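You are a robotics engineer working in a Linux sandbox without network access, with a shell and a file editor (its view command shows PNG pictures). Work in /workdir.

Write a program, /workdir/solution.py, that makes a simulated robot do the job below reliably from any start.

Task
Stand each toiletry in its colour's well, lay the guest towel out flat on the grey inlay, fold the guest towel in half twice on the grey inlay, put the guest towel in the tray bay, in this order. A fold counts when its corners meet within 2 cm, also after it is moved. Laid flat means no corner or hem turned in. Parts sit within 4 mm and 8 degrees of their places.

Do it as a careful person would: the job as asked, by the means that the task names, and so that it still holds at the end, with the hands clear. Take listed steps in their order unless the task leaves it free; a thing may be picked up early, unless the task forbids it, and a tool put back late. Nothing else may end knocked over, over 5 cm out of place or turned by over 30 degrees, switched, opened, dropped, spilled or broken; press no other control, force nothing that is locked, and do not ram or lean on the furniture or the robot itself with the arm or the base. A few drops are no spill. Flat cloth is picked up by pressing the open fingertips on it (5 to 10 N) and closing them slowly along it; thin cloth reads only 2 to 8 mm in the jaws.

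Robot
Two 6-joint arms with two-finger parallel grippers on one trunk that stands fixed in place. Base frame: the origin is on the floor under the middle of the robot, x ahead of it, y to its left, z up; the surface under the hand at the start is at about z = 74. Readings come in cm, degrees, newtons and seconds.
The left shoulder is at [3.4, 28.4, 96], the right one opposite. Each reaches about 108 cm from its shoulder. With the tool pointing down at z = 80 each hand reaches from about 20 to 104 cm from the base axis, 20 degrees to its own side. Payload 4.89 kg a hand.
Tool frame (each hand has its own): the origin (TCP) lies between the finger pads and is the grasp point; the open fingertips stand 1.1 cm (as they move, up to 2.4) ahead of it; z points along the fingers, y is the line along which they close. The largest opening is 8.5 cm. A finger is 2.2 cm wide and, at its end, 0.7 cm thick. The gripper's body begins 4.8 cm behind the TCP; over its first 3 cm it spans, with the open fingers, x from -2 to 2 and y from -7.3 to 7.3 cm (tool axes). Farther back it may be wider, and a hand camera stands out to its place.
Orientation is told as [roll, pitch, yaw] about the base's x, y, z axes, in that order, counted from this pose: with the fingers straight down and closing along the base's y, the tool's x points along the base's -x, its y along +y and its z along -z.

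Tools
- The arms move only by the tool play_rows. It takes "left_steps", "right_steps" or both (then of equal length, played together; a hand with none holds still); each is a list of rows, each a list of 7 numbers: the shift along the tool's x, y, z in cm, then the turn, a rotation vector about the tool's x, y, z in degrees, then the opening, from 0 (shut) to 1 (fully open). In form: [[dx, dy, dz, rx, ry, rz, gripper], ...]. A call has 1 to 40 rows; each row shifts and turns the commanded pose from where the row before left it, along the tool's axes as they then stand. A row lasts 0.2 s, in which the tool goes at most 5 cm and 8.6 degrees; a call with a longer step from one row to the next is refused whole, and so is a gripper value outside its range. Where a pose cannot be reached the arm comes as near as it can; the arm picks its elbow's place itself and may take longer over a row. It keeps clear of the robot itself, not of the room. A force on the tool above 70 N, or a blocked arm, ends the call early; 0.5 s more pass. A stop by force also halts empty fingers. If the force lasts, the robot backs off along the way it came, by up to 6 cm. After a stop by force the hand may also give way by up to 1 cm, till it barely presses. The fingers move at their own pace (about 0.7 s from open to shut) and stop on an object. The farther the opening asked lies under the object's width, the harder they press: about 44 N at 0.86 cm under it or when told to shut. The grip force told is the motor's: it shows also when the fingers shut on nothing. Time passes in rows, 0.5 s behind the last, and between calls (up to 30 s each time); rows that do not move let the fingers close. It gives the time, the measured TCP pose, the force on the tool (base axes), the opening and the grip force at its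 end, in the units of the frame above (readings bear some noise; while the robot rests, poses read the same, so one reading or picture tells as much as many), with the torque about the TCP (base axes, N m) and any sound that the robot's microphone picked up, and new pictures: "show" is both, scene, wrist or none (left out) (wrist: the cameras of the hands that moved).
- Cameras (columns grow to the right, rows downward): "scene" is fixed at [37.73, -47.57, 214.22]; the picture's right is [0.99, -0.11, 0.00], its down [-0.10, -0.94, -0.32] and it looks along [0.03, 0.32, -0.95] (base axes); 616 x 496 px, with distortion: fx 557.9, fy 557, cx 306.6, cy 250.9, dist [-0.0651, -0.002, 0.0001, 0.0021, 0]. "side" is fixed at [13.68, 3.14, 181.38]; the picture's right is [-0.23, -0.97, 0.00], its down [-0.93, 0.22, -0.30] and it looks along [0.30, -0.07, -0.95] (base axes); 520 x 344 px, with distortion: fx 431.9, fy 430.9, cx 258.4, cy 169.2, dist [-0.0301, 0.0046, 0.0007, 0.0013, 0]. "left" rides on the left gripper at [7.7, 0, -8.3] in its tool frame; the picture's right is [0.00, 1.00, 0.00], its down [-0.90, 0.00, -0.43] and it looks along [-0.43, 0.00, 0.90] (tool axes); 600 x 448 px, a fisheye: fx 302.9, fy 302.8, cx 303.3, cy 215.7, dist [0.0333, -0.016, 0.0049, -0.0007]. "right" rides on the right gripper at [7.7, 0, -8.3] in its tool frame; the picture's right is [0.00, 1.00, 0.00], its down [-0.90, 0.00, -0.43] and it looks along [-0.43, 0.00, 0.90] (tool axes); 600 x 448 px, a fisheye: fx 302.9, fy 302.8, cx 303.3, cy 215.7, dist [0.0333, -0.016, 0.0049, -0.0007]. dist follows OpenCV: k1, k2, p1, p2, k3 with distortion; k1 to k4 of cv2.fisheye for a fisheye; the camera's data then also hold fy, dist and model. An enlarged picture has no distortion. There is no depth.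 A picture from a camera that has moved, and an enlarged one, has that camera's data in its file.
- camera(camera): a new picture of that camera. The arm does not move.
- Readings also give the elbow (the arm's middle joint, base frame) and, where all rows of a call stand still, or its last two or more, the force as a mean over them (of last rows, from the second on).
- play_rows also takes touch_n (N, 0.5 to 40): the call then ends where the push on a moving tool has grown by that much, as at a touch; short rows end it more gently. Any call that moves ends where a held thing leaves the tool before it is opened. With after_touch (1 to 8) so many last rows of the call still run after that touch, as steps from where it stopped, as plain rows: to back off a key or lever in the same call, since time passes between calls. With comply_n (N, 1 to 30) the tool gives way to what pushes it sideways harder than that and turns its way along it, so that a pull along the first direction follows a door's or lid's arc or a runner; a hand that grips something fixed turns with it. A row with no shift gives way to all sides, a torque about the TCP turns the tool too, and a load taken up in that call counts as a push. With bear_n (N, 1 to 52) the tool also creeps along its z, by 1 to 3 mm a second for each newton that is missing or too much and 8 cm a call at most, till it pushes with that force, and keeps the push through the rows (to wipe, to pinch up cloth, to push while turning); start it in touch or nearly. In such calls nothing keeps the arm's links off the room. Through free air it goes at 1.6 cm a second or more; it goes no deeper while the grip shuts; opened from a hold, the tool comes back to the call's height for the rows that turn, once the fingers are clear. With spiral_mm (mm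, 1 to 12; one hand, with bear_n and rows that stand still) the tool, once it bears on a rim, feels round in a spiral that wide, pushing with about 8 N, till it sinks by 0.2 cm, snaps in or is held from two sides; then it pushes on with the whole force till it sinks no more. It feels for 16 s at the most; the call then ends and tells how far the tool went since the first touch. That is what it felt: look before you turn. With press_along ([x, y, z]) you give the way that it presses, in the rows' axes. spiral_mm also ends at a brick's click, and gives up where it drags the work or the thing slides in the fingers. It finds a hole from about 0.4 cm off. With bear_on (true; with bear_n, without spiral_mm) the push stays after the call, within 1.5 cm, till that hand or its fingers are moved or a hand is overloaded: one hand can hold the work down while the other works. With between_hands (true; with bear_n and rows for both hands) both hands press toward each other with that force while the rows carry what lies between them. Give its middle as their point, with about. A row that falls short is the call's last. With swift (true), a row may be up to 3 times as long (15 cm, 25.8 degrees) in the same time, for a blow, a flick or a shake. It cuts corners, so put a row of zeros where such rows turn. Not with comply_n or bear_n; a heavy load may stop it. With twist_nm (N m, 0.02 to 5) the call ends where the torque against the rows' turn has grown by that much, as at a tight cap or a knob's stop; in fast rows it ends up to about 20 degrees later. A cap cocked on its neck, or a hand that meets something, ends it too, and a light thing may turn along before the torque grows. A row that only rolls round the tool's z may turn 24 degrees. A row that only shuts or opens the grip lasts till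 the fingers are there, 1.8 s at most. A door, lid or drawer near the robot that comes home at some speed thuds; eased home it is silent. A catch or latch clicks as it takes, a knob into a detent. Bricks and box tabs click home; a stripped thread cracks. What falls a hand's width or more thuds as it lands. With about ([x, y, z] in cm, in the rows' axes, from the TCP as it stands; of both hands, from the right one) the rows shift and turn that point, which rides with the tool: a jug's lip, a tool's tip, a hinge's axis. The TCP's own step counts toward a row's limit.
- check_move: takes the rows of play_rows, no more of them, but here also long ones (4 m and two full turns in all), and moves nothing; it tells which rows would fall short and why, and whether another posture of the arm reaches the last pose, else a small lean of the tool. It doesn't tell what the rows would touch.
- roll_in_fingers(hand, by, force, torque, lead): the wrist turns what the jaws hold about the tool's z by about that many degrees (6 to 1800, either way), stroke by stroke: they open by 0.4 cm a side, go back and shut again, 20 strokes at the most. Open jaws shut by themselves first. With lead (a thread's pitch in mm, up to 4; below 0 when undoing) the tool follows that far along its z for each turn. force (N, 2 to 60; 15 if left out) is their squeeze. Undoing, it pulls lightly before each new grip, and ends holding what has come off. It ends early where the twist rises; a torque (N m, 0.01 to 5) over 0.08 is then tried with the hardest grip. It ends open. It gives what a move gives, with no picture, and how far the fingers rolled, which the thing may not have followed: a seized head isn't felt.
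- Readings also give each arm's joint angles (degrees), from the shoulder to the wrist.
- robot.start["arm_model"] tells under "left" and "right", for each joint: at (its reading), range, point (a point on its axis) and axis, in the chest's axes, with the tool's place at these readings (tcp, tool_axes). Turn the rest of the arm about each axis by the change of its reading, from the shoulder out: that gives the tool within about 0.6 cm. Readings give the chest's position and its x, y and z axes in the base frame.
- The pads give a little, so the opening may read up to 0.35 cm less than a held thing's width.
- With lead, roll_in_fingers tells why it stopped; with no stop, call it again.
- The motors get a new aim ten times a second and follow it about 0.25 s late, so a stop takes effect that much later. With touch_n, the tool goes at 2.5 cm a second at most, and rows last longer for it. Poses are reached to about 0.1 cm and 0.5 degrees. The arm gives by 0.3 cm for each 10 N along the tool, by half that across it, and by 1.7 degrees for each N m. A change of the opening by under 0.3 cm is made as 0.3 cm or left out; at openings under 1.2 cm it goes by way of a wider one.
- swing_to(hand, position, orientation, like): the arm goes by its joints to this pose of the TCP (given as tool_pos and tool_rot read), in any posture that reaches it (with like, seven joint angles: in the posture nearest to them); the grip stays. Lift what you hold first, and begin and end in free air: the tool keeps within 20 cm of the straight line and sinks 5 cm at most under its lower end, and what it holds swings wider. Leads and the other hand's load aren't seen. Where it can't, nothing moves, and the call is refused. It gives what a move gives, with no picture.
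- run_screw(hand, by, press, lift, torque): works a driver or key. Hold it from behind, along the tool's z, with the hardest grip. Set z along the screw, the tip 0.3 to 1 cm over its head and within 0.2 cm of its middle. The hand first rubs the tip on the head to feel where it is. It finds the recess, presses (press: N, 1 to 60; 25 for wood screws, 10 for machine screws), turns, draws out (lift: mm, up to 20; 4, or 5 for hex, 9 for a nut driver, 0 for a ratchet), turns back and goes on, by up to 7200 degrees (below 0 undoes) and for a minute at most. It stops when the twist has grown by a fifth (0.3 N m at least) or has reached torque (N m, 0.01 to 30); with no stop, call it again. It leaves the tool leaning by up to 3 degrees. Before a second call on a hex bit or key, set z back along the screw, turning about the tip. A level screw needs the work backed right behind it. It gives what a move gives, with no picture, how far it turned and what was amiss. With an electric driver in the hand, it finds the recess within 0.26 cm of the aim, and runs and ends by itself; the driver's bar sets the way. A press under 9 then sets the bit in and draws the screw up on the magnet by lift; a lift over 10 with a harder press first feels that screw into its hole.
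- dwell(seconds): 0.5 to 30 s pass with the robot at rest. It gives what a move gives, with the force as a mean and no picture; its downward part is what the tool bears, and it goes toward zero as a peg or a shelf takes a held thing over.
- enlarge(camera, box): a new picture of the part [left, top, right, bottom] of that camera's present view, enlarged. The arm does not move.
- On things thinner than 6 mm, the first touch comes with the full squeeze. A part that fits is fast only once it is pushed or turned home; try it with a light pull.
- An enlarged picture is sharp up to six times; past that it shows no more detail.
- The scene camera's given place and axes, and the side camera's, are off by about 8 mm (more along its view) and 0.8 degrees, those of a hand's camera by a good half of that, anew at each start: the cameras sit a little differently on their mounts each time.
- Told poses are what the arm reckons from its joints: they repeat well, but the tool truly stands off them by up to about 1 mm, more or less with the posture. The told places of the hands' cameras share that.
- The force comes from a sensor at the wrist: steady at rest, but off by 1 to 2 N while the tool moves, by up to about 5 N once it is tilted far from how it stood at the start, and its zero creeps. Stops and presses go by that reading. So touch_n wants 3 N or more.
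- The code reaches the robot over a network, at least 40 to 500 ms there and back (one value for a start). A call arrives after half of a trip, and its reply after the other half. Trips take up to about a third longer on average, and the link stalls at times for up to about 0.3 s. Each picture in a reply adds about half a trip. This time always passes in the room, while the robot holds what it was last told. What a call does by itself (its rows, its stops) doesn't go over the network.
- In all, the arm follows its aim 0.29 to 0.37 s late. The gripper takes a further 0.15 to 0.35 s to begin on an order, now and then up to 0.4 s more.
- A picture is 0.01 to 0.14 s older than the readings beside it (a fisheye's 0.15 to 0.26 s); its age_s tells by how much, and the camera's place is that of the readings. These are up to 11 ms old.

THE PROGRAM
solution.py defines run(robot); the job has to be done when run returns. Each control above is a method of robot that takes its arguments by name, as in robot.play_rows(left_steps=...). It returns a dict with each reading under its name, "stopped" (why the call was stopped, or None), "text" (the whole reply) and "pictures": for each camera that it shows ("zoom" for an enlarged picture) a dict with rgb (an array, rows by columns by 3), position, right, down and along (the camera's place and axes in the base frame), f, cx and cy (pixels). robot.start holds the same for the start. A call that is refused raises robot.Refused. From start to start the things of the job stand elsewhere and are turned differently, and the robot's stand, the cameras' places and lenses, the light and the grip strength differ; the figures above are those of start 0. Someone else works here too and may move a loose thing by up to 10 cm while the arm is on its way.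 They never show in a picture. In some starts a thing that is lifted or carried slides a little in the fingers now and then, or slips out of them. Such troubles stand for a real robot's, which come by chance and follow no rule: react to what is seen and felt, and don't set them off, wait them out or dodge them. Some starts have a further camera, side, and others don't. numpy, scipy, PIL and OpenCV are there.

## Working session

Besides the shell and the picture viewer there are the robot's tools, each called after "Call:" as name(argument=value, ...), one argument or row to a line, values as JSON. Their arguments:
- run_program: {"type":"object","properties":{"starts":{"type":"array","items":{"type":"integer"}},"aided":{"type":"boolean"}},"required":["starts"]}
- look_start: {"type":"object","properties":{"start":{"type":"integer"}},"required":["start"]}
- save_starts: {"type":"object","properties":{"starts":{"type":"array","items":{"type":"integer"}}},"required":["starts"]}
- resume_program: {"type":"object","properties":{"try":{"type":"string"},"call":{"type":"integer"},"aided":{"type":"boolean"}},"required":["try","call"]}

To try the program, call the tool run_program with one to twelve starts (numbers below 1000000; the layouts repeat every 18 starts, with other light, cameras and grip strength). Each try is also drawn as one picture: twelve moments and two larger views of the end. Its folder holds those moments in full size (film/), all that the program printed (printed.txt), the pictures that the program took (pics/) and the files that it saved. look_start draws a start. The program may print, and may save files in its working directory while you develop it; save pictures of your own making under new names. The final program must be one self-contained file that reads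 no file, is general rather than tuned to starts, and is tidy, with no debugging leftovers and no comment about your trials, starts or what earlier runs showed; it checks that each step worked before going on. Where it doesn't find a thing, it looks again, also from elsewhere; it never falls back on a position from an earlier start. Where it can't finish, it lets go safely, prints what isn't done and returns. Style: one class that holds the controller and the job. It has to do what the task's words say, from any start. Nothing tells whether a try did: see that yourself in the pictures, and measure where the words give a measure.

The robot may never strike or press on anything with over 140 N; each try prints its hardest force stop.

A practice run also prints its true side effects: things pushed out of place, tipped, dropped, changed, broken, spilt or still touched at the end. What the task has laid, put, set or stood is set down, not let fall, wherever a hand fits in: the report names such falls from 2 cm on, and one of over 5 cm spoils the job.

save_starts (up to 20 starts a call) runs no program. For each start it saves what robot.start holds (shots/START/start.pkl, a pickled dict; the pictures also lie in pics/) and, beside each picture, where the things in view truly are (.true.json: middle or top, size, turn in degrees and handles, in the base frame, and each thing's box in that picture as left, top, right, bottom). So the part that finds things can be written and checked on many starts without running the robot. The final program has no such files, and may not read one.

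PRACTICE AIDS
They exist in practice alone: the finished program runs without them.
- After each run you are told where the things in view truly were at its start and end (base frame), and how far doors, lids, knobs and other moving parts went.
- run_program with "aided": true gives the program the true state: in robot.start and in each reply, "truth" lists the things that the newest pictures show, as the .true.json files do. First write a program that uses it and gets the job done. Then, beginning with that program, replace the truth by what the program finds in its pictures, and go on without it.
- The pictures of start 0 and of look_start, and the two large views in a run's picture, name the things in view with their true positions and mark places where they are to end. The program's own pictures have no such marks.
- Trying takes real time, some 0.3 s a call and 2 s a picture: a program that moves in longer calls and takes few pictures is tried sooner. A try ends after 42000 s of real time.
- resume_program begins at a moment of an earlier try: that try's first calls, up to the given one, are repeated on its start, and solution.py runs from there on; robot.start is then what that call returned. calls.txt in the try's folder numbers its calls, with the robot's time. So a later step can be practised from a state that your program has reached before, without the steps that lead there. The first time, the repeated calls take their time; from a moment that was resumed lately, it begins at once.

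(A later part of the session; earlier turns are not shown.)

```bash
cd /workdir && sed -n 1,420p solution.py
```

```text
"""Stands the toiletries in their wells, then spreads, folds and stows the guest towel.

Lengths are in cm, angles in degrees, forces in newtons. Places are told in the table frame: the
base's axes, with the origin on the middle of the grey inlay. A pose is a pair (place, tool axes).
"""
from collections import namedtuple
from itertools import product
from types import SimpleNamespace

import cv2
import numpy as np
from scipy import ndimage
from scipy.optimize import least_squares, minimize
from scipy.spatial.transform import Rotation

# The robot.
HANDS = ("left", "right")
SIDE = {"left": 1, "right": -1}
OTHER = {"left": "right", "right": "left"}
OPEN = 8.5
ROW_SECONDS, PATIENCE = 0.2, 5000
UP = np.array([0.0, 0.0, 1.0])
FINGERS_DOWN = np.diag([-1.0, 1.0, -1.0])
CAMERA_BOX = np.array(list(product((6.0, 7.5, 9.0, 10.2), (-2.2, -0.7, 0.7, 2.2), (-7.6, -9.6, -11.6))))

# The work station.
TABLE_HEIGHT = 74.0
INLAY_HALF = np.array([19.0, 25.0])
FRONT_EDGE, LEFT_WALL, RIGHT_WALL = -22.0, 55.5, -61.5
SILL_X, SILL_Z = 24.0, 55.0
BOARD_TOP = 0.9

# Maps of the table top: rows run along x, columns along y.
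CELL = 0.2
MAP_CORNER = np.array([-30.0, -64.0])
MAP_SHAPE = (380, 610)
PATCH = 160
CIRCLE = np.array([(np.cos(angle), np.sin(angle)) for angle in np.radians(np.arange(0, 360, 15))])

# The toiletries. A colour is a hue, its spread, and its least strength before grey and before wood.
Colour = namedtuple("Colour", "hue spread on_grey on_wood")
Kind = namedtuple("Kind", "radius height colour")
TOILETRIES = {
    "green": Kind(1.5, 4.8, Colour(-136, 30, 0.17, 0.17)),
    "yellow": Kind(1.2, 7.2, Colour(-80, 12, 0.30, 0.55)),
    "purple": Kind(1.8, 5.6, Colour(58, 24, 0.17, 0.17)),
    "pink": Kind(1.3, 6.8, Colour(8, 22, 0.13, 0.15)),
    "blue": Kind(1.6, 7.0, Colour(143, 28, 0.22, 0.18)),
    "orange": Kind(1.4, 7.6, Colour(-47, 18, 0.30, 0.60)),
}
CAP_HEIGHT, CAP_SHARE = 1.5, 0.58
LABEL_BELOW_SHOULDER = np.array([2.35, 0.5])
SQUEEZE, RELEASE_SLACK = 0.9, 1.2
BY_THE_ENDS = ("left", "right")
Bottle = namedtuple("Bottle", "name foot axis")

# The tray, from its middle. The wells lie along its x in the order of TOILETRIES.
TRAY_HALF, TRAY_TOP, TRAY_FLOOR = np.array([15.0, 13.5]), 2.2, 0.6
WELL_X = {name: 4.9 * (index - 2.5) for index, name in enumerate(TOILETRIES)}
WELL_Y, WELL_PLAY, TAG_Y, TAG_HALF = -8.5, 0.08, -11.9, np.array([1.0, 1.3])
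BAY_Y, BAY_HALF = 3.4, np.array([14.3, 9.4])

# The towel.
TOWEL_LONG, LAYER, HEAP_HEIGHT = 45.0, 0.6, 7.0
HEM_DEPTH, TIP_DEPTH, HEM_OPENING, PINCH_FORCE = 2.8, 3.3, 3.9, 10
FINGER_ROOM, CLEAN = 1.9, 1.2
HIGH_TRAIL, LOW_TRAIL = ((-7, 56), (9, 46), (26, 31)), ((-13, 42), (2, 32), (26, 16))
TOWEL_COLOUR = Colour(3, 24, 0.11, 0.11)
Corner = namedtuple("Corner", "tip inward hems flaw short_hem_right")
NEAR_RIGHT, FAR_RIGHT, FAR_LEFT, NEAR_LEFT = range(4)
Grasp = namedtuple("Grasp", "spot axes inward slant")

# The rectangles that the towel makes, and how both hands take and lay its edge for each fold.
Lie = namedtuple("Lie", "layers size play")
FLAT, HALVED = Lie(1, (29.4, 44.6), 1.2), Lie(2, (30.2, 21.3), 2.0)
QUARTERED, STOWED = Lie(4, (14.7, 22.0), 2.4), Lie(4, (21.5, 14.9), 2.4)
Fold = namedtuple("Fold", "lie edge onto inset depth opening leans overhangs end_lean")
FIRST_FOLD = Fold(FLAT, [NEAR_RIGHT, FAR_RIGHT], [NEAR_LEFT, FAR_LEFT],
                  1.3, 2.8, 3.9, (6, 8, 4), (3.05, 2.95), 0)
SECOND_FOLD = Fold(HALVED, [FAR_LEFT, FAR_RIGHT], [NEAR_LEFT, NEAR_RIGHT],
                   1.8, -3.2, 4.6, (-10, -14, -17), (2.8, 2.8), 25)
Half = namedtuple("Half", "quad lowest_corner margin overshoots")
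CORNER_LIMIT = 2.0
CREASE_DEPTH, CREASE_OPENING, CREASE_LEAN, TOW_LEAN = 3.5, 5.0, 25, -12


def unit(vector):
    vector = np.asarray(vector, float)
    return vector / (np.linalg.norm(vector, axis=-1, keepdims=True) + 1e-12)


def span(a, b):
    return np.linalg.norm(np.subtract(a, b), axis=-1)


def wrap(angle, period=360):
    return (angle + period / 2) % period - period / 2


def bearing(vector):
    return np.degrees(np.arctan2(vector[1], vector[0]))


def turn(axis, angle):
    return Rotation.from_rotvec(unit(axis) * np.radians(angle)).as_matrix()


def raised(points, height):
    """Points of the table's plane, put at a height."""
    points = np.asarray(points, float)[..., :2]
    return np.concatenate([points, np.full_like(points[..., :1], height)], -1)


def attitude(yaw=0.0, pitch=0.0):
    """Tool axes: fingers down, swung toward the hand's camera by pitch, then turned by yaw."""
    return turn(UP, yaw) @ turn([0, 1, 0], pitch) @ FINGERS_DOWN


def tip_ahead(opening):
    """How far the fingertips stand ahead of the TCP."""
    return np.sqrt(5.75 ** 2 - (opening / 2 - 0.57) ** 2) - 3.3


def rectangle(middle, half):
    return np.array([[-1, -1], [1, -1], [1, 1], [-1, 1]]) * half + middle


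def placed(frame, points):
    """Table places of points that are given in a frame (x, y, yaw)."""
    return np.asarray(points) @ turn(UP, frame[2])[:2, :2].T + frame[:2]


def to_cells(points):
    return (np.asarray(points)[..., :2] - MAP_CORNER) / CELL


def from_cells(cells):
    return np.asarray(cells) * CELL + MAP_CORNER


def map_value(grid, points):
    cells = np.clip(np.rint(to_cells(points)).astype(int), 0, np.subtract(MAP_SHAPE, 1))
    return grid[cells[..., 0], cells[..., 1]]


def map_polygon(points):
    """The convex hull of the points as a mask on the map."""
    hull = cv2.convexHull(np.rint(to_cells(points).reshape(-1, 2)[:, ::-1] * 16).astype(np.int32))
    return cv2.fillConvexPoly(np.zeros(MAP_SHAPE, np.uint8), hull, 1, shift=4) > 0


def area_of(mask):
    return mask.sum() * CELL ** 2


def distance_from(mask):
    return cv2.distanceTransform(np.uint8(~mask), cv2.DIST_L2, 5) * CELL


def grown(mask, by):
    """A mask on the map, widened or (below zero) narrowed."""
    return distance_from(mask) <= by if by >= 0 else distance_from(~mask) > -by


def largest_part(mask):
    labels, count = ndimage.label(mask)
    return labels == 1 + np.argmax(np.bincount(labels.ravel())[1:]) if count else mask


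def sample(image, pixels):
    flat = pixels.reshape(-1, pixels.shape[-2], 2).astype(np.float32)
    values = cv2.remap(image, flat, None, cv2.INTER_LINEAR)
    return values.reshape(pixels.shape[:-1] + image.shape[2:])


def tint(rgb):
    """Hue and strength of colours that are told relative to the inlay's grey."""
    red, green, blue = np.moveaxis(np.log(np.maximum(rgb, 1e-3)), -1, 0)
    return np.degrees(np.arctan2(blue - green, red - green)), np.hypot(red - green, blue - green)


def descend(cost, start, steps):
    """The nearest minimum of a cost, sought with first steps of the given sizes."""
    simplex = np.vstack([np.zeros(len(steps)), np.eye(len(steps))])
    options = dict(initial_simplex=simplex, xatol=0.06, fatol=np.inf, maxfev=200)
    return start + steps * minimize(lambda x: cost(start + steps * x), simplex[0],
                                    method="Nelder-Mead", options=options).x


def require(condition, complaint):
    """Ends the present step, which its caller may try anew."""
    if not condition:
        raise RuntimeError(complaint)


class Housekeeper:
    """The controller of both arms, and the job."""

    def __init__(self, robot):
        self.robot = robot
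        self.reading = robot.start
        hands_middle = np.mean([robot.start[hand + "_tool_pos"] for hand in HANDS], axis=0)
        self.origin = raised(hands_middle, TABLE_HEIGHT)
        self.opening = {hand: OPEN for hand in HANDS}
        self.mount_error = {hand: np.zeros(6) for hand in HANDS}
        self.grey = {hand: np.full(3, 170.0) for hand in HANDS}
        self.map_points = from_cells(np.moveaxis(np.indices(MAP_SHAPE), 0, -1))
        self.towel = np.zeros(MAP_SHAPE, bool)
        self.bare = np.zeros(MAP_SHAPE, bool)
        self.stripes = np.zeros(MAP_SHAPE, bool)
        self.shades = np.zeros(MAP_SHAPE, np.float32)
        self.board = np.zeros(MAP_SHAPE, bool)
        self.clutter = np.zeros(MAP_SHAPE, bool)
        self.inlay = map_polygon(rectangle([0, 0], INLAY_HALF))
        self.tray = None
        self.bottles = {}
        self.seated = set()
        self.held = dict.fromkeys(HANDS)
        self.slant = dict.fromkeys(HANDS, 0.0)
        self.setbacks = dict.fromkeys(TOILETRIES, 0)
        self.relays = self.variety = 0
        self.corner_gap = np.inf
        self.chance = np.random.default_rng(0)

    # ---------------------------------------------------------------- moving

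    def pose(self, hand):
        axes = Rotation.from_euler("xyz", self.reading[hand + "_tool_rot"], degrees=True)
        return self.reading[hand + "_tool_pos"] - self.origin, axes.as_matrix() @ FINGERS_DOWN

    def width(self, hand):
        return self.reading[hand + "_grip_width"]

    def force(self, hand):
        return np.array(self.reading[hand + "_wrist_force"])

    def arm(self, hand, place, axes):
        """The arm's posture for a pose: heading, stretch, wrist angles and the wrist's housings."""
        base = np.add(self.robot.start["arm_model"][hand]["point"][0],
                      self.reading["chest position"]) - self.origin
        wrist = place - 24.2 * axes[:, 2]
        offset = np.arcsin(13.4 / max(span(wrist[:2], base[:2]), 14.0))
        heading = bearing(wrist - base) + SIDE[hand] * np.degrees(offset)
        across = turn(UP, heading)[:, 1]
        ahead = unit(np.cross(axes[:, 2], across))
        knee = wrist - 10.0 * ahead
        outward = SIDE[hand] * across
        housings = np.array([wrist, knee, knee + 13.4 * outward])
        x, y, z = housings.T
        return SimpleNamespace(
            heading=heading,
            stretch=span(housings[2], base),
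            bend=np.degrees(np.arcsin(np.clip(axes[:, 2] @ outward, -1, 1))),
            roll=np.degrees(np.arctan2(-axes[:, 1] @ ahead, -axes[:, 0] @ ahead)),
            housings=housings,
            wall=np.min([LEFT_WALL - y, y - RIGHT_WALL, np.maximum(SILL_X - x, SILL_Z - z)]))

    def coordinates(self, hand, place, axes):
        """A pose as place, lean and yaw; between such, the wrist stays inside its range."""
        place = np.asarray(place, float)
        lean = unit(np.cross(-UP, axes[:, 2])) * np.arccos(np.clip(-axes[2, 2], -1, 1))
        yaw = bearing(Rotation.from_rotvec(-lean).apply(-axes[:, 0]))
        heading = self.arm(hand, place, axes).heading
        return np.array([*place, *np.degrees(lean[:2]), heading + wrap(yaw - heading)])

    @staticmethod
    def pose_at(coordinates):
        lean = Rotation.from_rotvec(np.radians([*coordinates[3:5], 0.0])).as_matrix()
        return coordinates[:3], lean @ attitude(coordinates[5])

    def play(self, rows, **options):
        """Plays rows whose last number is the opening in cm. Returns why they stopped, if so."""
        for first in range(0, len(next(iter(rows.values()))), 40):
            steps = {hand + "_steps": [[*map(float, row[:6]), float(row[6]) / OPEN]
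                                       for row in rows[hand][first:first + 40]] for hand in rows}
            self.reading = self.robot.play_rows(**steps, **options)
            if self.reading["stopped"]:
                break
        return self.reading["stopped"]

    def move(self, *waypoints, speed=22.0, smooth=2, **options):
        """Goes through waypoints, each a dict of poses by hand. Tells whether a touch ended it."""
        hands = list(waypoints[0])
        path = [np.array([self.coordinates(hand, *self.pose(hand)) for hand in hands])]
        for waypoint in waypoints:
            require(all(self.arm(hand, *waypoint[hand]).wall > 6.2 for hand in hands), "a wall is in the way")
            goal = np.array([self.coordinates(hand, *waypoint[hand]) for hand in hands])
            count = max(span(goal[:, :3], path[-1][:, :3]).max() / (speed * ROW_SECONDS),
                        span(goal[:, 3:], path[-1][:, 3:]).max() / 7.5, 1)
            path += list(np.linspace(path[-1], goal, int(np.ceil(count)) + 1)[1:])
        path = path[:1] * (smooth - 1) + path + path[-1:] * (smooth - 1)
        path = [np.mean(path[i:i + smooth], axis=0) for i in range(len(path) - smooth + 1)]
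        rows = {hand: [] for hand in hands}
        while len(path) > 1:
            steps = [self.step(self.pose_at(a), self.pose_at(b)) for a, b in zip(*path[:2])]
            if max(np.linalg.norm(step[3:]) for step in steps) > 8.5:
                path.insert(1, (path[0] + path[1]) / 2)
                continue
            path.pop(0)
            for hand, step in zip(hands, steps):
                rows[hand].append([*step, self.opening[hand]])
        stopped = self.play(rows, **options)
        require(not stopped or "touch_n" in options and "left the tool" not in stopped, stopped)
        for hand in [] if stopped else hands:
            miss = self.step(self.pose(hand), waypoints[-1][hand])
            require(span(miss[:3], 0) < 1.8 and span(miss[3:], 0) < 5, f"the {hand} arm fell short")
        return bool(stopped)

    @staticmethod
    def step(start, end):
        turning = Rotation.from_matrix(start[1].T @ end[1]).as_rotvec()
        return np.array([*(start[1].T @ (end[0] - start[0])), *np.degrees(turning)])

    def shift(self, hands, by, **options):
        poses = {hand: self.pose(hand) for hand in hands}
        return self.move({hand: (place + by, axes) for hand, (place, axes) in poses.items()},
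                         **options)

    def grip(self, hands, opening, rows=1):
        steps = {hand: [[0] * 6 + [width] for width in
                        np.linspace(self.opening[hand], opening, rows + 1)[1:]] for hand in hands}
        self.opening.update(dict.fromkeys(hands, opening))
        self.play(steps)

    def rest(self, rows=2):
        self.play({hand: [[0] * 6 + [self.opening[hand]]] * rows for hand in HANDS})

    @staticmethod
    def gripper_shape(opening):
        """Points on the gripper in the tool frame, by finger, section and point."""
        tip, half = tip_ahead(opening), opening / 2
        cuts = np.array([(tip, 1.1, half, half + 0.75), (tip - 3.7, 1.15, half, half + 1.5),
                         (tip - 4.6, 1.95, half - 0.2, half + 3.1),
                         (-7.8, 2.0, 0.0, 5.6 + 0.4 * half), (-10.0, 3.6, 0.0, 4.6 + 0.3 * half),
                         (-22.0, 3.8, 0.0, 3.8)])
        z, wide, inner, outer = np.linspace(cuts[:-1], cuts[1:], 7).transpose(2, 1, 0)
        outline = list(product((-1, 0, 1), (0, 0.33, 0.67, 1)))
        return np.array([np.concatenate(
            [np.stack([x * wide, side * (inner + y * (outer - inner)), z], -1) for x, y in outline],
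            axis=1) for side in (1, -1)])

    # ---------------------------------------------------------------- seeing

    def look(self, hand):
        return self.view_of(hand, self.robot.camera(camera=hand)["pictures"][hand])

    def view_of(self, hand, picture):
        """A picture with its camera's true place, what the fingers leave free, and true colours."""
        view = SimpleNamespace(hand=hand, picture=picture)
        self.mount(view, self.mount_error[hand])
        free = np.zeros(picture["rgb"].shape[:2], np.uint8)
        cv2.circle(free, (int(picture["cx"]), int(picture["cy"])), 335, 1, -1)
        place, axes = self.pose(hand)
        free[int(self.project(view, place + axes @ [3.7, 0, -6.0])[1]):] = 0
        for finger in self.gripper_shape(self.width(hand)):
            for section in finger[:3]:
                pixels = self.project(view, place + section @ axes.T).astype(np.int32)
                cv2.fillConvexPoly(free, cv2.convexHull(pixels), 0)
        view.free = cv2.erode(free, np.ones((7, 7)), borderValue=0).astype(np.float32)
        self.balance(view)
        behind = self.locate(view, np.indices(free.shape[::-1]).T, 0)
        on_grey = (np.abs(behind[..., :2]) < INLAY_HALF - 0.4).all(axis=-1)
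        on_grey |= map_value(grown(self.board, -1), behind)
        view.colours = {name: self.likeness(view.rgb, kind.colour, on_grey) * view.free
                        for name, kind in TOILETRIES.items()}
        return view

    def balance(self, view):
        """Tells a view's colours relative to the inlay's grey. Overexposed pink gets its red back."""
        raw = cv2.GaussianBlur(view.picture["rgb"].astype(np.float32), (0, 0), 0.7) + 4
        inlay = np.mgrid[-17:17:0.5, -23:20:0.5].transpose(1, 2, 0)
        pixels = self.project(view, raised(inlay, 0))
        colours = np.maximum(sample(raw, pixels), 60)
        redness = ndimage.maximum_filter(np.log(colours[..., 0] / colours[..., 1]), 5)
        usable = (sample(view.free, pixels) > 0.99) & (colours.min(axis=-1) > 60)
        colours, redness = colours[usable], redness[usable]
        if len(colours) > 600 and np.percentile(redness, 8) < 0.13:
            colours = colours[redness < np.percentile(redness, 8) + 0.05]
            peaks = colours.max(axis=1)
            self.grey[view.hand] = np.median(colours[peaks <= max(np.percentile(peaks, 5), 255)], axis=0)
        grey = self.grey[view.hand]
        view.rgb = (raw / grey).astype(np.float32)
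        red, green, blue = np.moveaxis(view.rgb, -1, 0)
        level = raw[..., 1] * max(grey[0] / grey[1], 1)
        pale = (level < 249) & (raw[..., 0] > 256) & ((blue > 0.97 * green) | (raw[..., 2] > 256))
        red[pale] = np.maximum(red, 1.35 * green)[pale]
        view.blank = cv2.morphologyEx(np.float32(level > 244), cv2.MORPH_OPEN, np.ones((21, 21)))
        view.blank = cv2.dilate(view.blank, np.ones((5, 5)))

    @staticmethod
    def likeness(rgb, colour, on_grey=True):
        """From 0 to 1, how well pixels agree with a colour."""
        hue, strength = tint(rgb)
        least = np.where(on_grey, colour.on_grey, colour.on_wood).astype(np.float32)
        return (np.clip((colour.spread - np.abs(wrap(hue - colour.hue))) / 6 + 0.5, 0, 1)
                * np.clip(2.5 * strength / least - 2, 0, 1) * (rgb.max(axis=-1) > 0.16))

    def mount(self, view, error):
        told = np.column_stack([view.picture[key] for key in ("right", "down", "along")])
        view.place = view.picture["position"] + told @ error[:3] - self.origin
        view.axes = told @ Rotation.from_rotvec(np.radians(error[3:])).as_matrix()

    @staticmethod
    def project(view, points):
        lens = view.picture
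        local = (points - view.place) @ view.axes
        off_axis = np.hypot(local[..., 0], local[..., 1]) + 1e-9
        angle = np.minimum(np.arctan2(off_axis, local[..., 2]), 1.5)
        scale = angle * np.polyval([*lens["dist"][::-1], 1], angle ** 2) / off_axis
        return (lens["cx"], lens["cy"]) + local[..., :2] * scale[..., None] * (lens["f"], lens["fy"])

    @staticmethod
    def locate(view, pixels, height):
        """Where the rays of pixels meet a level plane."""
        lens = view.picture
        flat = (np.asarray(pixels, float) - (lens["cx"], lens["cy"])) / (lens["f"], lens["fy"])
        angle = bent = np.linalg.norm(flat, axis=-1, keepdims=True) + 1e-9
        for _ in range(5):
            angle = bent / np.polyval([*lens["dist"][::-1], 1], angle ** 2)
        rays = np.concatenate([flat / bent * np.sin(angle), np.cos(angle)], -1) @ view.axes.T
```

```bash
cd /workdir && sed -n 420,1000p solution.py
```

```text
        rays = np.concatenate([flat / bent * np.sin(angle), np.cos(angle)], -1) @ view.axes.T
        return view.place + rays * (height - view.place[2]) / np.minimum(rays[..., 2:], -1e-3)

    def top_view(self, views, height):
        """The map's colours, each from the steepest view of it, and the mask of what is clearly seen."""
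        points = raised(self.map_points, height)
        rgb, best = np.full(MAP_SHAPE + (3,), 0.01, np.float32), np.zeros(MAP_SHAPE)
        seen = np.zeros(MAP_SHAPE, bool)
        for view in views:
            pixels = self.project(view, points)
            steep, blank = unit(view.place - points)[..., 2], sample(view.blank, pixels) > 0
            merit = (steep - 0.3 * blank) * (steep > 0.5) * (sample(view.free, pixels) > 0.99)
            better = merit > best
            rgb[better] = sample(view.rgb, pixels)[better]
            seen[better], best[better] = ~blank[better], merit[better]
        return rgb, seen

    def find_inlay(self, views):
        """Moves the origin to the grey rectangle in the wood. Tells whether there is one."""
        rgb = self.top_view(views, 0)[0]
        warmth = np.clip(np.log(rgb[..., 0] / rgb[..., 2]) - 0.22, -0.2, 0.2) * (rgb.min(axis=-1) > 0.3)
        inner = np.pad(np.zeros(np.rint(2 * INLAY_HALF / CELL).astype(int) - 20), 10,
                       constant_values=-1)
        pattern = np.pad(inner, 10, constant_values=1).astype(np.float32)
        match = cv2.filter2D(warmth, -1, pattern / np.abs(pattern).sum(),
                             borderType=cv2.BORDER_CONSTANT)
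        if match.max() < 0.05:
            return False
        self.origin = self.origin + raised(self.map_points[match == match.max()][0], 0)
        return True

    def inlay_edges(self, view, middle, yaw, reach):
        """Pixels on the inlay's rim, each with that side's normal and the pixels per cm across."""
        found = []
        across = np.arange(-reach - 0.8, reach + 0.81, 0.05)
        for normal in np.array([[1, 0], [-1, 0], [0, 1], [0, -1]]):
            length = INLAY_HALF @ np.abs(normal[::-1]) - 1
            along = np.arange(-length, length, 0.1)[:, None, None] * normal[::-1]
            points = raised(normal * INLAY_HALF + along + across[:, None] * normal, 0)
            pixels = self.project(view, points @ turn(UP, yaw).T + raised(middle, 0))
            colours = ndimage.uniform_filter1d(sample(view.rgb, pixels), 5, axis=0)[2::5]
            slopes = ndimage.gaussian_filter1d(colours[..., 0] - colours[..., 2], 3, order=1)
            for line, colour, slope in zip(pixels[2::5], colours, slopes):
                k = 16 + np.argmax(slope[16:-16])
                if colour[k - 14:k + 15].min() < 0.25 or slope[k] <= max(slope[k - 1], slope[k + 1]):
                    continue
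                red, green, blue = np.log(colour[k + 10] / colour[k - 10])
                if red - blue > 0.15 and 0.3 < (green - blue) / (red - blue) < 1.1 and abs(green) < 0.3:
                    low, peak, high = slope[k - 1:k + 2]
                    stride = line[k + 1] - line[k]
                    pixel = line[k] + stride * (high - low) / (4 * peak - 2 * low - 2 * high)
                    found.append([*pixel, *normal, np.linalg.norm(stride) / 0.05])
        return np.reshape(found, (-1, 5))

    def fit_mount(self, views):
        """Fits a hand camera's mounting error and the inlay's middle to the inlay's rim."""
        def misfit(guess):
            parts = [guess[:6], guess[9:]]
            for view, edge in zip(views, edges):
                self.mount(view, guess[:6])
                points = self.locate(view, edge[:, :2], 0) - raised(guess[6:8], 0)
                out = ((points @ turn(UP, guess[8]))[:, :2] * edge[:, 2:4]).sum(axis=1)
                parts.append((out - np.abs(edge[:, 2:4]) @ INLAY_HALF) * edge[:, 4] - guess[9])
            return np.concatenate(parts)

        best = np.zeros(10)
        for reach in (2.2, 0.6):
            for view in views:
                self.mount(view, best[:6])
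            edges = [self.inlay_edges(view, best[6:8], best[8], reach) for view in views]
            fit = least_squares(misfit, best, loss="soft_l1", f_scale=0.3)
            best = fit.x
        require(len(fit.fun) > 200 and np.median(np.abs(fit.fun)) < 0.8, "the inlay is not clear")
        return best[:6], best[6:8]

    def calibrate(self, height):
        """Finds the inlay, and from several views of it how the cameras sit on the hands."""
        def both_look(x, y, z, yaw, pitch):
            self.move({hand: ([x, side * y, z], attitude(side * yaw, pitch))
                       for hand, side in SIDE.items()})
            return [self.look(hand) for hand in HANDS]

        views = both_look(0, 20, height, 0, 15)
        require(self.find_inlay(views), "the inlay is not in sight")
        for station in ((-1, 17, 26, 70, 35), (-12, 18, 16, 0, 10), (-1, 21, 26, -80, 10)):
            views += both_look(*station)
        middles = []
        for hand in HANDS:
            self.mount_error[hand], middle = self.fit_mount([v for v in views if v.hand == hand])
            middles.append(middle)
        self.origin = self.origin + raised(np.mean(middles, axis=0), 0)

    # ---------------------------------------------------------------- finding things

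    def find_board(self, views):
        rgb, seen = self.top_view(views, BOARD_TOP)
        dark = (seen & (rgb.max(axis=-1) < 0.62) & (tint(rgb)[1] < 0.2) & ~grown(self.towel, 1)
                & (self.map_points[..., 0] > FRONT_EDGE) & (np.abs(self.map_points[..., 1] - 30) < 22))
        points = self.map_points[largest_part(grown(grown(dark, -0.9), 0.9))].astype(np.float32)
        if len(points) * CELL ** 2 > 120:
            self.board = map_polygon(cv2.boxPoints(cv2.minAreaRect(points)))

    def well(self, name):
        """The middle of a well's floor."""
        return raised(placed(self.tray, [WELL_X[name], WELL_Y]), TRAY_FLOOR)

    def tray_part(self, y, half):
        """A rectangle on the tray's middle line as a mask on the map."""
        return map_polygon(placed(self.tray, rectangle([0, y], half)))

    def find_tray(self, view):
        """Finds the tray by its row of colour tags, then finely by the rims of tags and wells."""
        pixels = self.project(view, raised(self.map_points, TRAY_TOP))
        spots = {}
        for name in TOILETRIES:
            colour = sample(view.colours[name], pixels)
            spots[name] = cv2.blur(colour, (11, 9)) - cv2.blur(colour, (21, 21))
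        middles = np.mgrid[-14:14:0.4, -52:-26:0.4].reshape(2, -1).T
        yaws = np.arange(-40, 41, 2)
        match = np.array([np.mean([
            map_value(spots[name], middles + placed([0, 0, yaw], [WELL_X[name], TAG_Y]))
            for name in TOILETRIES], axis=0) for yaw in yaws])
        if match.max() < 0.09:
            return False
        row, column = np.unravel_index(match.argmax(), match.shape)
        coarse = np.array([*middles[column], yaws[row]])

        rims, normals = [], []
        for name, kind in TOILETRIES.items():
            if name not in self.seated:
                rims += list([WELL_X[name], WELL_Y] + (kind.radius + WELL_PLAY) * CIRCLE)
                normals += list(CIRCLE)
            for normal, along in product(CIRCLE[::6], (-0.6, 0, 0.6)):
                rims.append([WELL_X[name], TAG_Y] + (normal + along * normal[::-1]) * TAG_HALF)
                normals.append(normal)
        sides = rims + np.multiply.outer([-0.1, 0.1], normals)
        image = np.log(cv2.GaussianBlur(view.rgb, (0, 0), 0.8))

        def dullness(tray):
            inner, outer = sample(image, self.project(view, raised(placed(tray, sides), TRAY_TOP)))
            return -np.tanh(2 * span(inner, outer)).mean()

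        nudges = product(np.arange(-0.4, 0.41, 0.2), np.arange(-0.4, 0.41, 0.2), (-1.2, 0, 1.2))
        start = min((coarse + nudge for nudge in nudges), key=dullness)
        self.tray = descend(dullness, start, [0.1, 0.1, 0.5])
        return True

    @staticmethod
    def bottle_rings(bottle):
        """The two end circles of a bottle's body, label, shoulder and cap."""
        kind = TOILETRIES[bottle.name]
        shoulder = kind.height - CAP_HEIGHT
        levels = np.array([0, *(shoulder - LABEL_BELOW_SHOULDER), shoulder, kind.height])
        across = unit(np.cross(bottle.axis, [0.48, 0.6, 0.64]))
        circle = kind.radius * CIRCLE @ [across, np.cross(bottle.axis, across)]
        return (bottle.foot + np.c_[levels[:-1], levels[1:]][..., None, None] * bottle.axis
                + np.array([1, 1, 1, CAP_SHARE])[:, None, None, None] * circle)

    @staticmethod
    def middle(bottle):
        return bottle.foot + bottle.axis * (TOILETRIES[bottle.name].height - CAP_HEIGHT) / 2

    def patches(self, views, name, point):
        """What the views show around a point: a bottle's colour, white, and other bottles."""
        kind, found = TOILETRIES[name], []
        for view in views:
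            pixel, distance = self.project(view, point), span(view.place, point)
            if sample(view.free, pixel[None])[0] < 0.5:
                continue
            scale = 12 * view.picture["f"] / distance / PATCH
            corner = pixel - scale * PATCH / 2
            pixels = corner + scale * np.indices((PATCH, PATCH)).T
            rgb, colour = sample(view.rgb, pixels), sample(view.colours[name], pixels)
            hue, strength = tint(rgb)
            glare = ((np.abs(wrap(hue - kind.colour.hue)) < 30) & (rgb.max(axis=-1) > 1)
                     | (sample(view.picture["rgb"], pixels).max(axis=-1) > 248))
            doubt = np.maximum(sample(sum(view.colours.values()), pixels), 0.75 * glare)
            weight = sample(view.free, pixels) * scale * (1 - 0.8 * np.clip(doubt - colour, 0, 1))
            white = np.clip(2.2 - 10 * strength, 0, 1) * np.clip(1.4 * rgb[..., 1] - 0.7, 0, 1)
            found.append(SimpleNamespace(
                view=view, corner=corner, scale=scale, colour=colour, white=white, weight=weight,
                gains=[weight * (2 * colour - 0.8), weight * (0.5 * white - 0.3 - 0.3 * colour)]))
        return found

    def sketch(self, patch, rings):
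        """A bottle as a patch would show it: body, label, shoulder and cap as 1 to 4."""
        outlines = (self.project(patch.view, rings).reshape(4, -1, 2) - patch.corner) / patch.scale
        outlines += 0.5 * unit(outlines.mean(axis=1, keepdims=True) - outlines)
        canvas = np.zeros((PATCH, PATCH), np.uint8)
        for part in np.argsort(-span(rings.mean(axis=(1, 2)), patch.view.place)):
            hull = cv2.convexHull(np.rint(16 * outlines[part]).astype(np.int32))
            cv2.fillConvexPoly(canvas, hull, int(1 + part), shift=4)
        return canvas

    def gain(self, patches, bottle):
        rings = self.bottle_rings(bottle)
        total = 0.0
        for patch in patches:
            canvas = self.sketch(patch, rings)
            total += np.where(canvas & 1, *patch.gains)[canvas > 0].sum()
        return total

    def agreement(self, patches, bottle):
        """From 0 to 1, how far a bottle's colour and its white cap are just where they should be."""
        both, either, white, cap = 0.0, 1e-6, 1e-6, 1e-6
        for patch in patches:
            canvas = self.sketch(patch, self.bottle_rings(bottle))
            near = cv2.dilate(canvas, np.ones((25, 25))) > 0
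            both += (patch.weight * patch.colour * (canvas & 1)).sum()
            either += (patch.weight * np.maximum(patch.colour, canvas & 1))[near].sum()
            white += (patch.weight * patch.white)[canvas == 4].sum()
            cap += patch.weight[canvas == 4].sum()
        return both / either * min(0.5 + 2 * white / cap, 1)

    def nudged(self, bottle, shifts, pivots, amounts):
        """A bottle shifted along some directions and turned about others, by 0.3 rad for 1."""
        middle = self.middle(bottle)
        turning = 0.3 * np.dot(amounts[len(shifts):], np.reshape(pivots, (-1, 3)))
        foot, axis = Rotation.from_rotvec(turning).apply([bottle.foot - middle, bottle.axis])
        return Bottle(bottle.name, middle + np.dot(amounts[:len(shifts)], shifts) + foot, axis)

    def fit_bottle(self, patches, bottle, shifts, pivots=()):
        """Shifts and turns a bottle's model till its colours match best."""
        amounts = np.zeros(len(shifts) + len(pivots))
        for size in (0.6, -0.2):
            amounts = descend(lambda x: -self.gain(patches, self.nudged(bottle, shifts, pivots, x)),
                              amounts, [size] * len(amounts))
        return self.nudged(bottle, shifts, pivots, amounts)

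    @staticmethod
    def bottle_contours(bottle, eye):
        """The lines that a bottle shows to an eye, each as a row of points."""
        kind, ramp = TOILETRIES[bottle.name], np.linspace(-1, 1, 12)
        shoulder, cap = kind.height - CAP_HEIGHT, CAP_SHARE * kind.radius
        sideways = np.cross(bottle.axis, eye - bottle.foot)
        limb = np.arccos(kind.radius / max(span(sideways, 0), 1.2 * kind.radius))
        far_end = shoulder if (eye - bottle.foot) @ bottle.axis > 0 else 0
        lines = [(level, kind.radius, limb * ramp)
                 for level in (0, *(shoulder - LABEL_BELOW_SHOULDER))]
        lines.append((far_end, kind.radius, np.pi + (np.pi - limb) * ramp))
        for side in (1, -1):
            lines += [(shoulder * (part + 0.23 * ramp), kind.radius, side * limb)
                      for part in (0.25, 0.75)]
            lines.append((kind.height, cap, side * np.pi / 2 * (1 + ramp)))
        level, radius, angle = np.array([np.broadcast_arrays(*line) for line in lines]).swapaxes(0, 1)
        frame = [np.cross(unit(sideways), bottle.axis), unit(sideways), bottle.axis]
        return bottle.foot + np.stack([radius * np.cos(angle), radius * np.sin(angle), level], -1) @ frame

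    def sharpness(self, view, bottle, reach=1.5):
        """From 0 to 1, how clearly a view shows edges along a bottle's contours."""
        pixels = self.project(view, self.bottle_contours(bottle, view.place))
        normals = unit(np.gradient(pixels, axis=1))[..., ::-1] * [1, -1]
        inner, outer = np.log(0.05 + sample(view.rgb, pixels + np.multiply.outer([-reach, reach], normals)))
        free = sample(view.free, pixels)
        return (np.tanh(3 * span(inner, outer)) * free + 0.45 * (1 - free)).mean()

    def trace_bottle(self, view, bottle, shifts, pivots=()):
        """Shifts and turns a bottle's model till its contours lie on a close view's edges."""
        def dullness(amounts, reach=1.5):
            return -self.sharpness(view, self.nudged(bottle, shifts, pivots, amounts), reach)

        count = len(shifts) + len(pivots)
        guesses = sorted(product((-0.5, -0.25, 0, 0.25, 0.5), repeat=count), key=lambda x: dullness(x, 3))
        fits = [descend(dullness, np.array(guess), [0.15] * count) for guess in [[0] * count] + guesses[:3]]
        return self.nudged(bottle, shifts, pivots, min(fits, key=dullness))
< truncated lines 266-319 >
...e.foot + 2 * bottle.axis
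            if self.agreement(patches, bottle) > 0.25:
                bottle = self.settle(patches, bottle)
            if self.agreement(patches, bottle) > best_agreement:
                best, best_agreement = bottle, self.agreement(patches, bottle)
        return best

    def unknown_things(self, views):
        """Where on the map the colours show of toiletries that were not made out."""
        marks = np.zeros(MAP_SHAPE, bool)
        for name, view in product(TOILETRIES.keys() - self.bottles.keys(), views[:5]):
            marks |= sample(view.colours[name], self.project(view, raised(self.map_points, 2))) > 0.5
        return grown(grown(marks & ~grown(self.towel, 2), -0.3), 1) & self.inlay

    def ground(self):
        """The height of the table, the board and the tray on the map."""
        heights = np.float32(self.board * BOARD_TOP)
        if self.tray is not None:
            heights[self.tray_part(0, TRAY_HALF)] = TRAY_TOP
            heights[self.tray_part(BAY_Y, BAY_HALF)] = TRAY_FLOOR
        return heights

    # ---------------------------------------------------------------- planning grasps

    def obstacles(self, but=None):
        """The height of all that is in the way, but for one bottle that is to be handled."""
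        heap = np.minimum(distance_from(~self.towel), HEAP_HEIGHT)
        if but is not None:
            away = span(self.map_points, self.middle(but)[:2])
            heap = np.minimum(heap, 0.7 * np.maximum(away - 5, 0))
        heights = np.maximum(self.ground(), np.float32(heap))
        for bottle in self.bottles.values():
            if but is None or bottle.name != but.name:
                for rings in self.bottle_rings(bottle):
                    heights = np.maximum(heights, np.float32(map_polygon(rings) * rings[..., 2].max()))
        return heights

    @staticmethod
    def widened(heights):
        """The obstacles with ever wider margins around them, by margin."""
        return {cells * CELL: cv2.dilate(heights, cv2.getStructuringElement(
            cv2.MORPH_ELLIPSE, (2 * cells + 1,) * 2)) for cells in (0, 1, 2, 4, 6)}

    def strain(self, hand, place, axes):
        """How awkward a pose is for the arm: without end if out of reach or too near a wall."""
        arm = self.arm(hand, place, axes)
        if (not 24 < arm.stretch < 80 or abs(arm.bend) > 55 or abs(arm.roll) > 160 or arm.wall < 7.2
                or arm.housings[:, 2].min() < 13 or (SIDE[hand] * arm.housings[:, 1]).min() < -18):
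            return np.inf
        lean = np.degrees(np.arccos(np.clip(-axes[2, 2], -1, 1)))
        return ((arm.roll / 150) ** 2 + (lean / 50) ** 2 + (arm.bend / 60) ** 2
                + 0.15 * max(10 - arm.wall, 0) + 0.1 * max(arm.stretch - 74, 0))

    @staticmethod
    def girth(held, slack=0.0):
        """The opening that fits around a bottle which is held so in the tool frame."""
        kind = TOILETRIES[held.name]
        return min((kind.height if abs(held.axis[1]) > 0.7 else 2 * kind.radius) + slack, OPEN)

    def best_pose(self, hand, held, goal, margins, slack):
        """The cheapest pose that brings a bottle, held so in the tool frame, to a goal."""
        shape = self.gripper_shape(self.girth(held, slack))
        points = np.vstack([shape.reshape(-1, 3), CAMERA_BOX])
        headroom = np.interp(points[:, 2], [-8, -2.5, -1.5], [1.2, 0.7, 0.15])
        if goal.axis[2] > 0.95:
            normals = [unit(np.cross(goal.axis, way)) for way in raised(CIRCLE, 0)]
        else:
            normals = [turn(goal.axis, roll) @ unit(np.cross(goal.axis, UP)) for roll in range(0, 360, 12)]
        across = np.eye(3)[0 if abs(held.axis[1]) > 0.7 else 1]
        grasp = np.array([np.cross(across, held.axis), across, held.axis])
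        best = (np.inf, None)
        for normal in normals:
            axes = np.column_stack([np.cross(normal, goal.axis), normal, goal.axis]) @ grasp
            place = goal.foot - axes @ held.foot
            cost = self.strain(hand, place, axes) + 3 * abs(axes[2, 1]) if abs(axes[2, 1]) < 0.3 else np.inf
            if cost < best[0]:
                body = place + points @ axes.T
                room = [margin for margin, heights in margins.items()
                        if (body[:, 2] - headroom > map_value(heights, body)).all()]
                cost += 0.8 / (max(room) + 0.15) if room else np.inf
                if cost < best[0]:
                    best = (cost, (place, axes))
        return best

    @staticmethod
    def hold(bottle, tilt, higher=0.0):
        """A bottle in the tool frame, when the fingers meet its axis at this tilt. In place of a tilt,
        a side tells where the cap is when the fingers take the bottle by its ends."""
        kind = TOILETRIES[bottle.name]
        if tilt in BY_THE_ENDS:
            axis = np.array([0.0, SIDE[tilt], 0.0])
            ahead = tip_ahead(kind.height) - min(kind.radius - 0.4, 1.1) + higher
            return Bottle(bottle.name, ahead * UP - kind.height / 2 * axis, axis)
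        shoulder = kind.height - CAP_HEIGHT
        axis = turn([0, 1, 0], -tilt) @ -UP
        pads = (tip_ahead(2 * kind.radius) - 1.1) * UP
        pad_depth = 0.3 + higher + 1.1 * np.abs(axis).sum()
        if bottle.axis[2] > 0.95:
            level = max(shoulder - 0.9 + higher, TRAY_TOP - TRAY_FLOOR + pad_depth)
            return Bottle(bottle.name, pads - level * axis, axis)
        below = unit(UP - axis * axis[2]) * max(pad_depth - kind.radius, 0)
        return Bottle(bottle.name, pads + below - (shoulder / 2 + 0.3) * axis, axis)

    def plan_transfer(self, hand, bottle, goal, tilts):
        """The cheapest way to take a bottle and put it at a goal with one grasp, or None."""
        margins = self.widened(self.obstacles(but=bottle))
        best = None
        for (slack, higher), tilt in product(((1.8, 0.0), (1.0, 0.0), (1.0, 0.5)), tilts):
            held = self.hold(bottle, tilt, higher)
            cost, take = self.best_pose(hand, held, bottle, margins, slack)
            cost += 2 / slack + 2 * higher
            if cost < (best.cost if best else np.inf):
                more, put = self.best_pose(hand, held, goal, margins, RELEASE_SLACK)
                if cost + more < (best.cost if best else np.inf):
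                    best = SimpleNamespace(cost=cost + more, hand=hand, bottle=bottle, goal=goal,
                                           held=held, take=take, put=put, slack=slack)
        return best

    def relay_spots(self, bottle):
        """Free places on the inlay that both hands reach, the best first."""
        room = distance_from((self.obstacles(but=bottle) > 0.3) | self.clutter)
        spots = np.mgrid[-10:10:2.0, -18:14:2.0].reshape(2, -1).T
        merit = np.minimum(map_value(room, spots), 9) - 0.12 * span(spots, [-4, -14])
        chosen = []
        for spot in spots[np.argsort(-merit)]:
            if map_value(room, spot) > 4 and all(span(spot, other) > 7 for other in chosen):
                chosen.append(spot)
        return [raised(spot, 0) for spot in chosen[:3]]

    def plan_for(self, bottle):
        """A bottle's next move: into its well, else upright on the inlay, else lying handier."""
        name, upright = bottle.name, bottle.axis[2] > 0.95
        hands = HANDS if bottle.foot[1] > -8 else HANDS[::-1]
        spots, choices = self.relay_spots(bottle), []
        if bottle.axis[2] > 0.995 and bottle.foot[1] < 16:
            choices.append(("right", Bottle(name, self.well(name), UP), range(-35, 1, 5)))
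        tilts = range(-45, 46, 15) if upright else [*range(-65, -24, 5), *range(25, 66, 5)]
        choices += [(hand, Bottle(name, spot, UP), tilts) for spot, hand in product(spots, hands)]
        if not upright:
            holds = ([*range(-130, -49, 10), *range(50, 131, 10)], BY_THE_ENDS)
            for tilts, spot, hand, heading in product(holds, spots, hands, (150, -100, 100)):
                axis = turn(UP, heading * SIDE[hand])[:, 0]
                lying = Bottle(name, spot + TOILETRIES[name].radius * UP - 3 * axis, axis)
                choices.append((hand, lying, tilts))
        plans = (self.plan_transfer(hand, bottle, goal, tilts) for hand, goal, tilts in choices)
        return next(filter(None, plans), None)

    # ---------------------------------------------------------------- the toiletries

    def clear_level(self, hand, poses):
        """The lowest height of the TCP at which hand and load clear everything in these poses."""
        heights = cv2.dilate(self.obstacles(), np.ones((21, 21)))
        points = [self.gripper_shape(self.opening[hand]), self.gripper_shape(self.width(hand)), CAMERA_BOX]
        points += [self.bottle_rings(self.held[hand])] if self.held[hand] else []
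        points = np.vstack([part.reshape(-1, 3) for part in points])
        body = np.vstack([raised(place, 0) + points @ axes.T for place, axes in poses])
        return (map_value(heights, body) + 1.5 - body[:, 2]).max()

    def travel(self, goals):
        """Takes hands to poses by way of a height that clears everything."""
        lifted, arrived = {}, {}
        for hand, goal in goals.items():
            start = self.pose(hand)
            ends = [self.coordinates(hand, *pose) for pose in (start, goal)]
            level = self.clear_level(hand, map(self.pose_at, np.linspace(*ends, 30)))
            lifted[hand] = (raised(start[0], max(start[0][2], level)), start[1])
            arrived[hand] = (raised(goal[0], max(goal[0][2], level)), goal[1])
        self.move(lifted, lifted, arrived, arrived, goals)

    def look_from(self, **stations):
        """Views of the hands named, each from as near its station (x, y, z, yaw, pitch) as it comes."""
        self.opening.update(dict.fromkeys(stations, OPEN))
        self.attempt(self.travel, {hand: (np.array(station[:3], float), attitude(*station[3:]))
                                   for hand, station in stations.items()})
        return [self.look(hand) for hand in stations]

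    def stands_in_well(self, name, views):
        """Whether a bottle's contours, colour and white cap show at its well, last from above."""
        bottle = self.trace_bottle(views[-1], Bottle(name, self.well(name), UP), np.eye(3)[:2])
        patches = self.patches(views, name, self.middle(bottle))
        if not patches or span(bottle.foot, self.well(name)) > 0.6:
            return False
        cap = self.sketch(patches[-1], self.bottle_rings(bottle)) == 4
        return patches[-1].white[cap].mean() > 0.25 and self.agreement(patches, bottle) > 0.12

    def survey(self):
        """Finds tray, towel, board and toiletries, looking farther afield for what is missing."""
        views = self.look_from(left=(-11, 16, 25, -90, 26), right=(-6, -24, 26, 0, 15))
        views += self.look_from(left=(11, 16, 25, -90, 26), right=(9, -28, 22, 0, 15))
        views += self.look_at_tray()
        self.see_towel(views, 2)
        self.find_board(views)
        self.seated = {name for name in TOILETRIES if self.stands_in_well(name, views[3:])}
        self.bottles = {name: Bottle(name, self.well(name), UP) for name in self.seated}
        for station in (None, (-10, 14, 15), (12, 14, 15), (-10, 32, 15), (12, 32, 10), (20, 18, -5)):
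            if station:
                x, y, pitch = station
                views += self.look_from(left=(x, y, 22, 0, pitch), right=(x, -y - 4, 22, 0, pitch))
            for name in TOILETRIES.keys() - self.bottles.keys():
                bottle = self.find_bottle(name, views)
                if bottle:
                    self.bottles[name] = bottle
            if len(self.bottles) == len(TOILETRIES):
                break
        self.clutter = self.unknown_things(views)

    def stand_aside(self, hand, always=False):
        if always or SIDE[hand] * self.arm(hand, *self.pose(hand)).housings[0, 1] < 30:
            self.travel({hand: (np.array([-4, 33 * SIDE[hand], 26.0]), attitude())})

    def hover(self, bottle, place, axes, clearance):
        """The pose from which the fingers come straight down on both sides of a bottle."""
        rise = unit(UP - axes[:, 1] * axes[2, 1])
        return place + rise * (self.bottle_rings(bottle)[..., 2].max() + clearance - place[2]), axes

    def close_in(self, bottle):
        """Plans a bottle's next move, and refines it by a look from just above the grasp."""
        name = bottle.name
        for _ in range(3):
            plan = self.plan_for(bottle)
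            require(plan, f"the {name} toiletry cannot be reached")
            self.stand_aside(OTHER[plan.hand])
            self.opening[plan.hand] = OPEN
            place, axes = self.hover(bottle, *plan.take, 4.0)
            place[2] = max(place[2], self.clear_level(plan.hand, [(place, axes)]))
            self.travel({plan.hand: (place, axes)})
            view = self.look(plan.hand)
            close = self.patches([view], name, self.middle(bottle))
            freedom = (np.eye(3)[:2], [] if bottle.axis[2] > 0.95 else [UP])
            seen = self.trace_bottle(view, self.fit_bottle(close, bottle, *freedom), *freedom)
            require(self.agreement(close, seen) > 0.4, f"the {name} toiletry is not where it was")
            self.bottles[name] = seen
            if seen.axis @ bottle.axis > 0.98 and span(self.middle(seen), self.middle(bottle)) < 0.7:
                axes = Rotation.from_rotvec(np.cross(bottle.axis, seen.axis)).as_matrix() @ plan.take[1]
                plan.bottle, plan.take = seen, (seen.foot - axes @ plan.held.foot, axes)
                return plan
            bottle = seen
        raise RuntimeError(f"the {name} toiletry does not keep still")

    def take(self, plan):
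        hand, bottle = plan.hand, plan.bottle
        width = self.girth(plan.held)
        self.grip([hand], self.girth(plan.held, plan.slack))
        self.move({hand: self.hover(bottle, *plan.take, 3.2)}, speed=6)
        touched = self.move({hand: plan.take}, speed=2.5, smooth=1, touch_n=7)
        require(not touched or span(self.pose(hand)[0], plan.take[0]) < 0.4, "the fingers met something")
        self.grip([hand], width - SQUEEZE, rows=3)
        self.rest()
        place, axes = self.pose(hand)
        foot, axis = (bottle.foot - place) @ axes, bottle.axis @ axes
        foot[1], axis[1] = plan.held.foot[1], plan.held.axis[1]
        self.held[hand] = Bottle(bottle.name, foot, unit(axis))
        del self.bottles[bottle.name]
        if not (-0.55 < self.width(hand) - width < 0.3 and self.reading[hand + "_finger_force"] > 8):
            self.let_go(hand)
            raise RuntimeError(f"the {bottle.name} toiletry is not in the fingers")

    def carried(self, hand):
        held, (place, axes) = self.held[hand], self.pose(hand)
        return Bottle(held.name, place + axes @ held.foot, axes @ held.axis)

    def allow_for_slide(self, hand):
        """Looks how far the held bottle has slid along its axis. Its distance does not show well."""
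```

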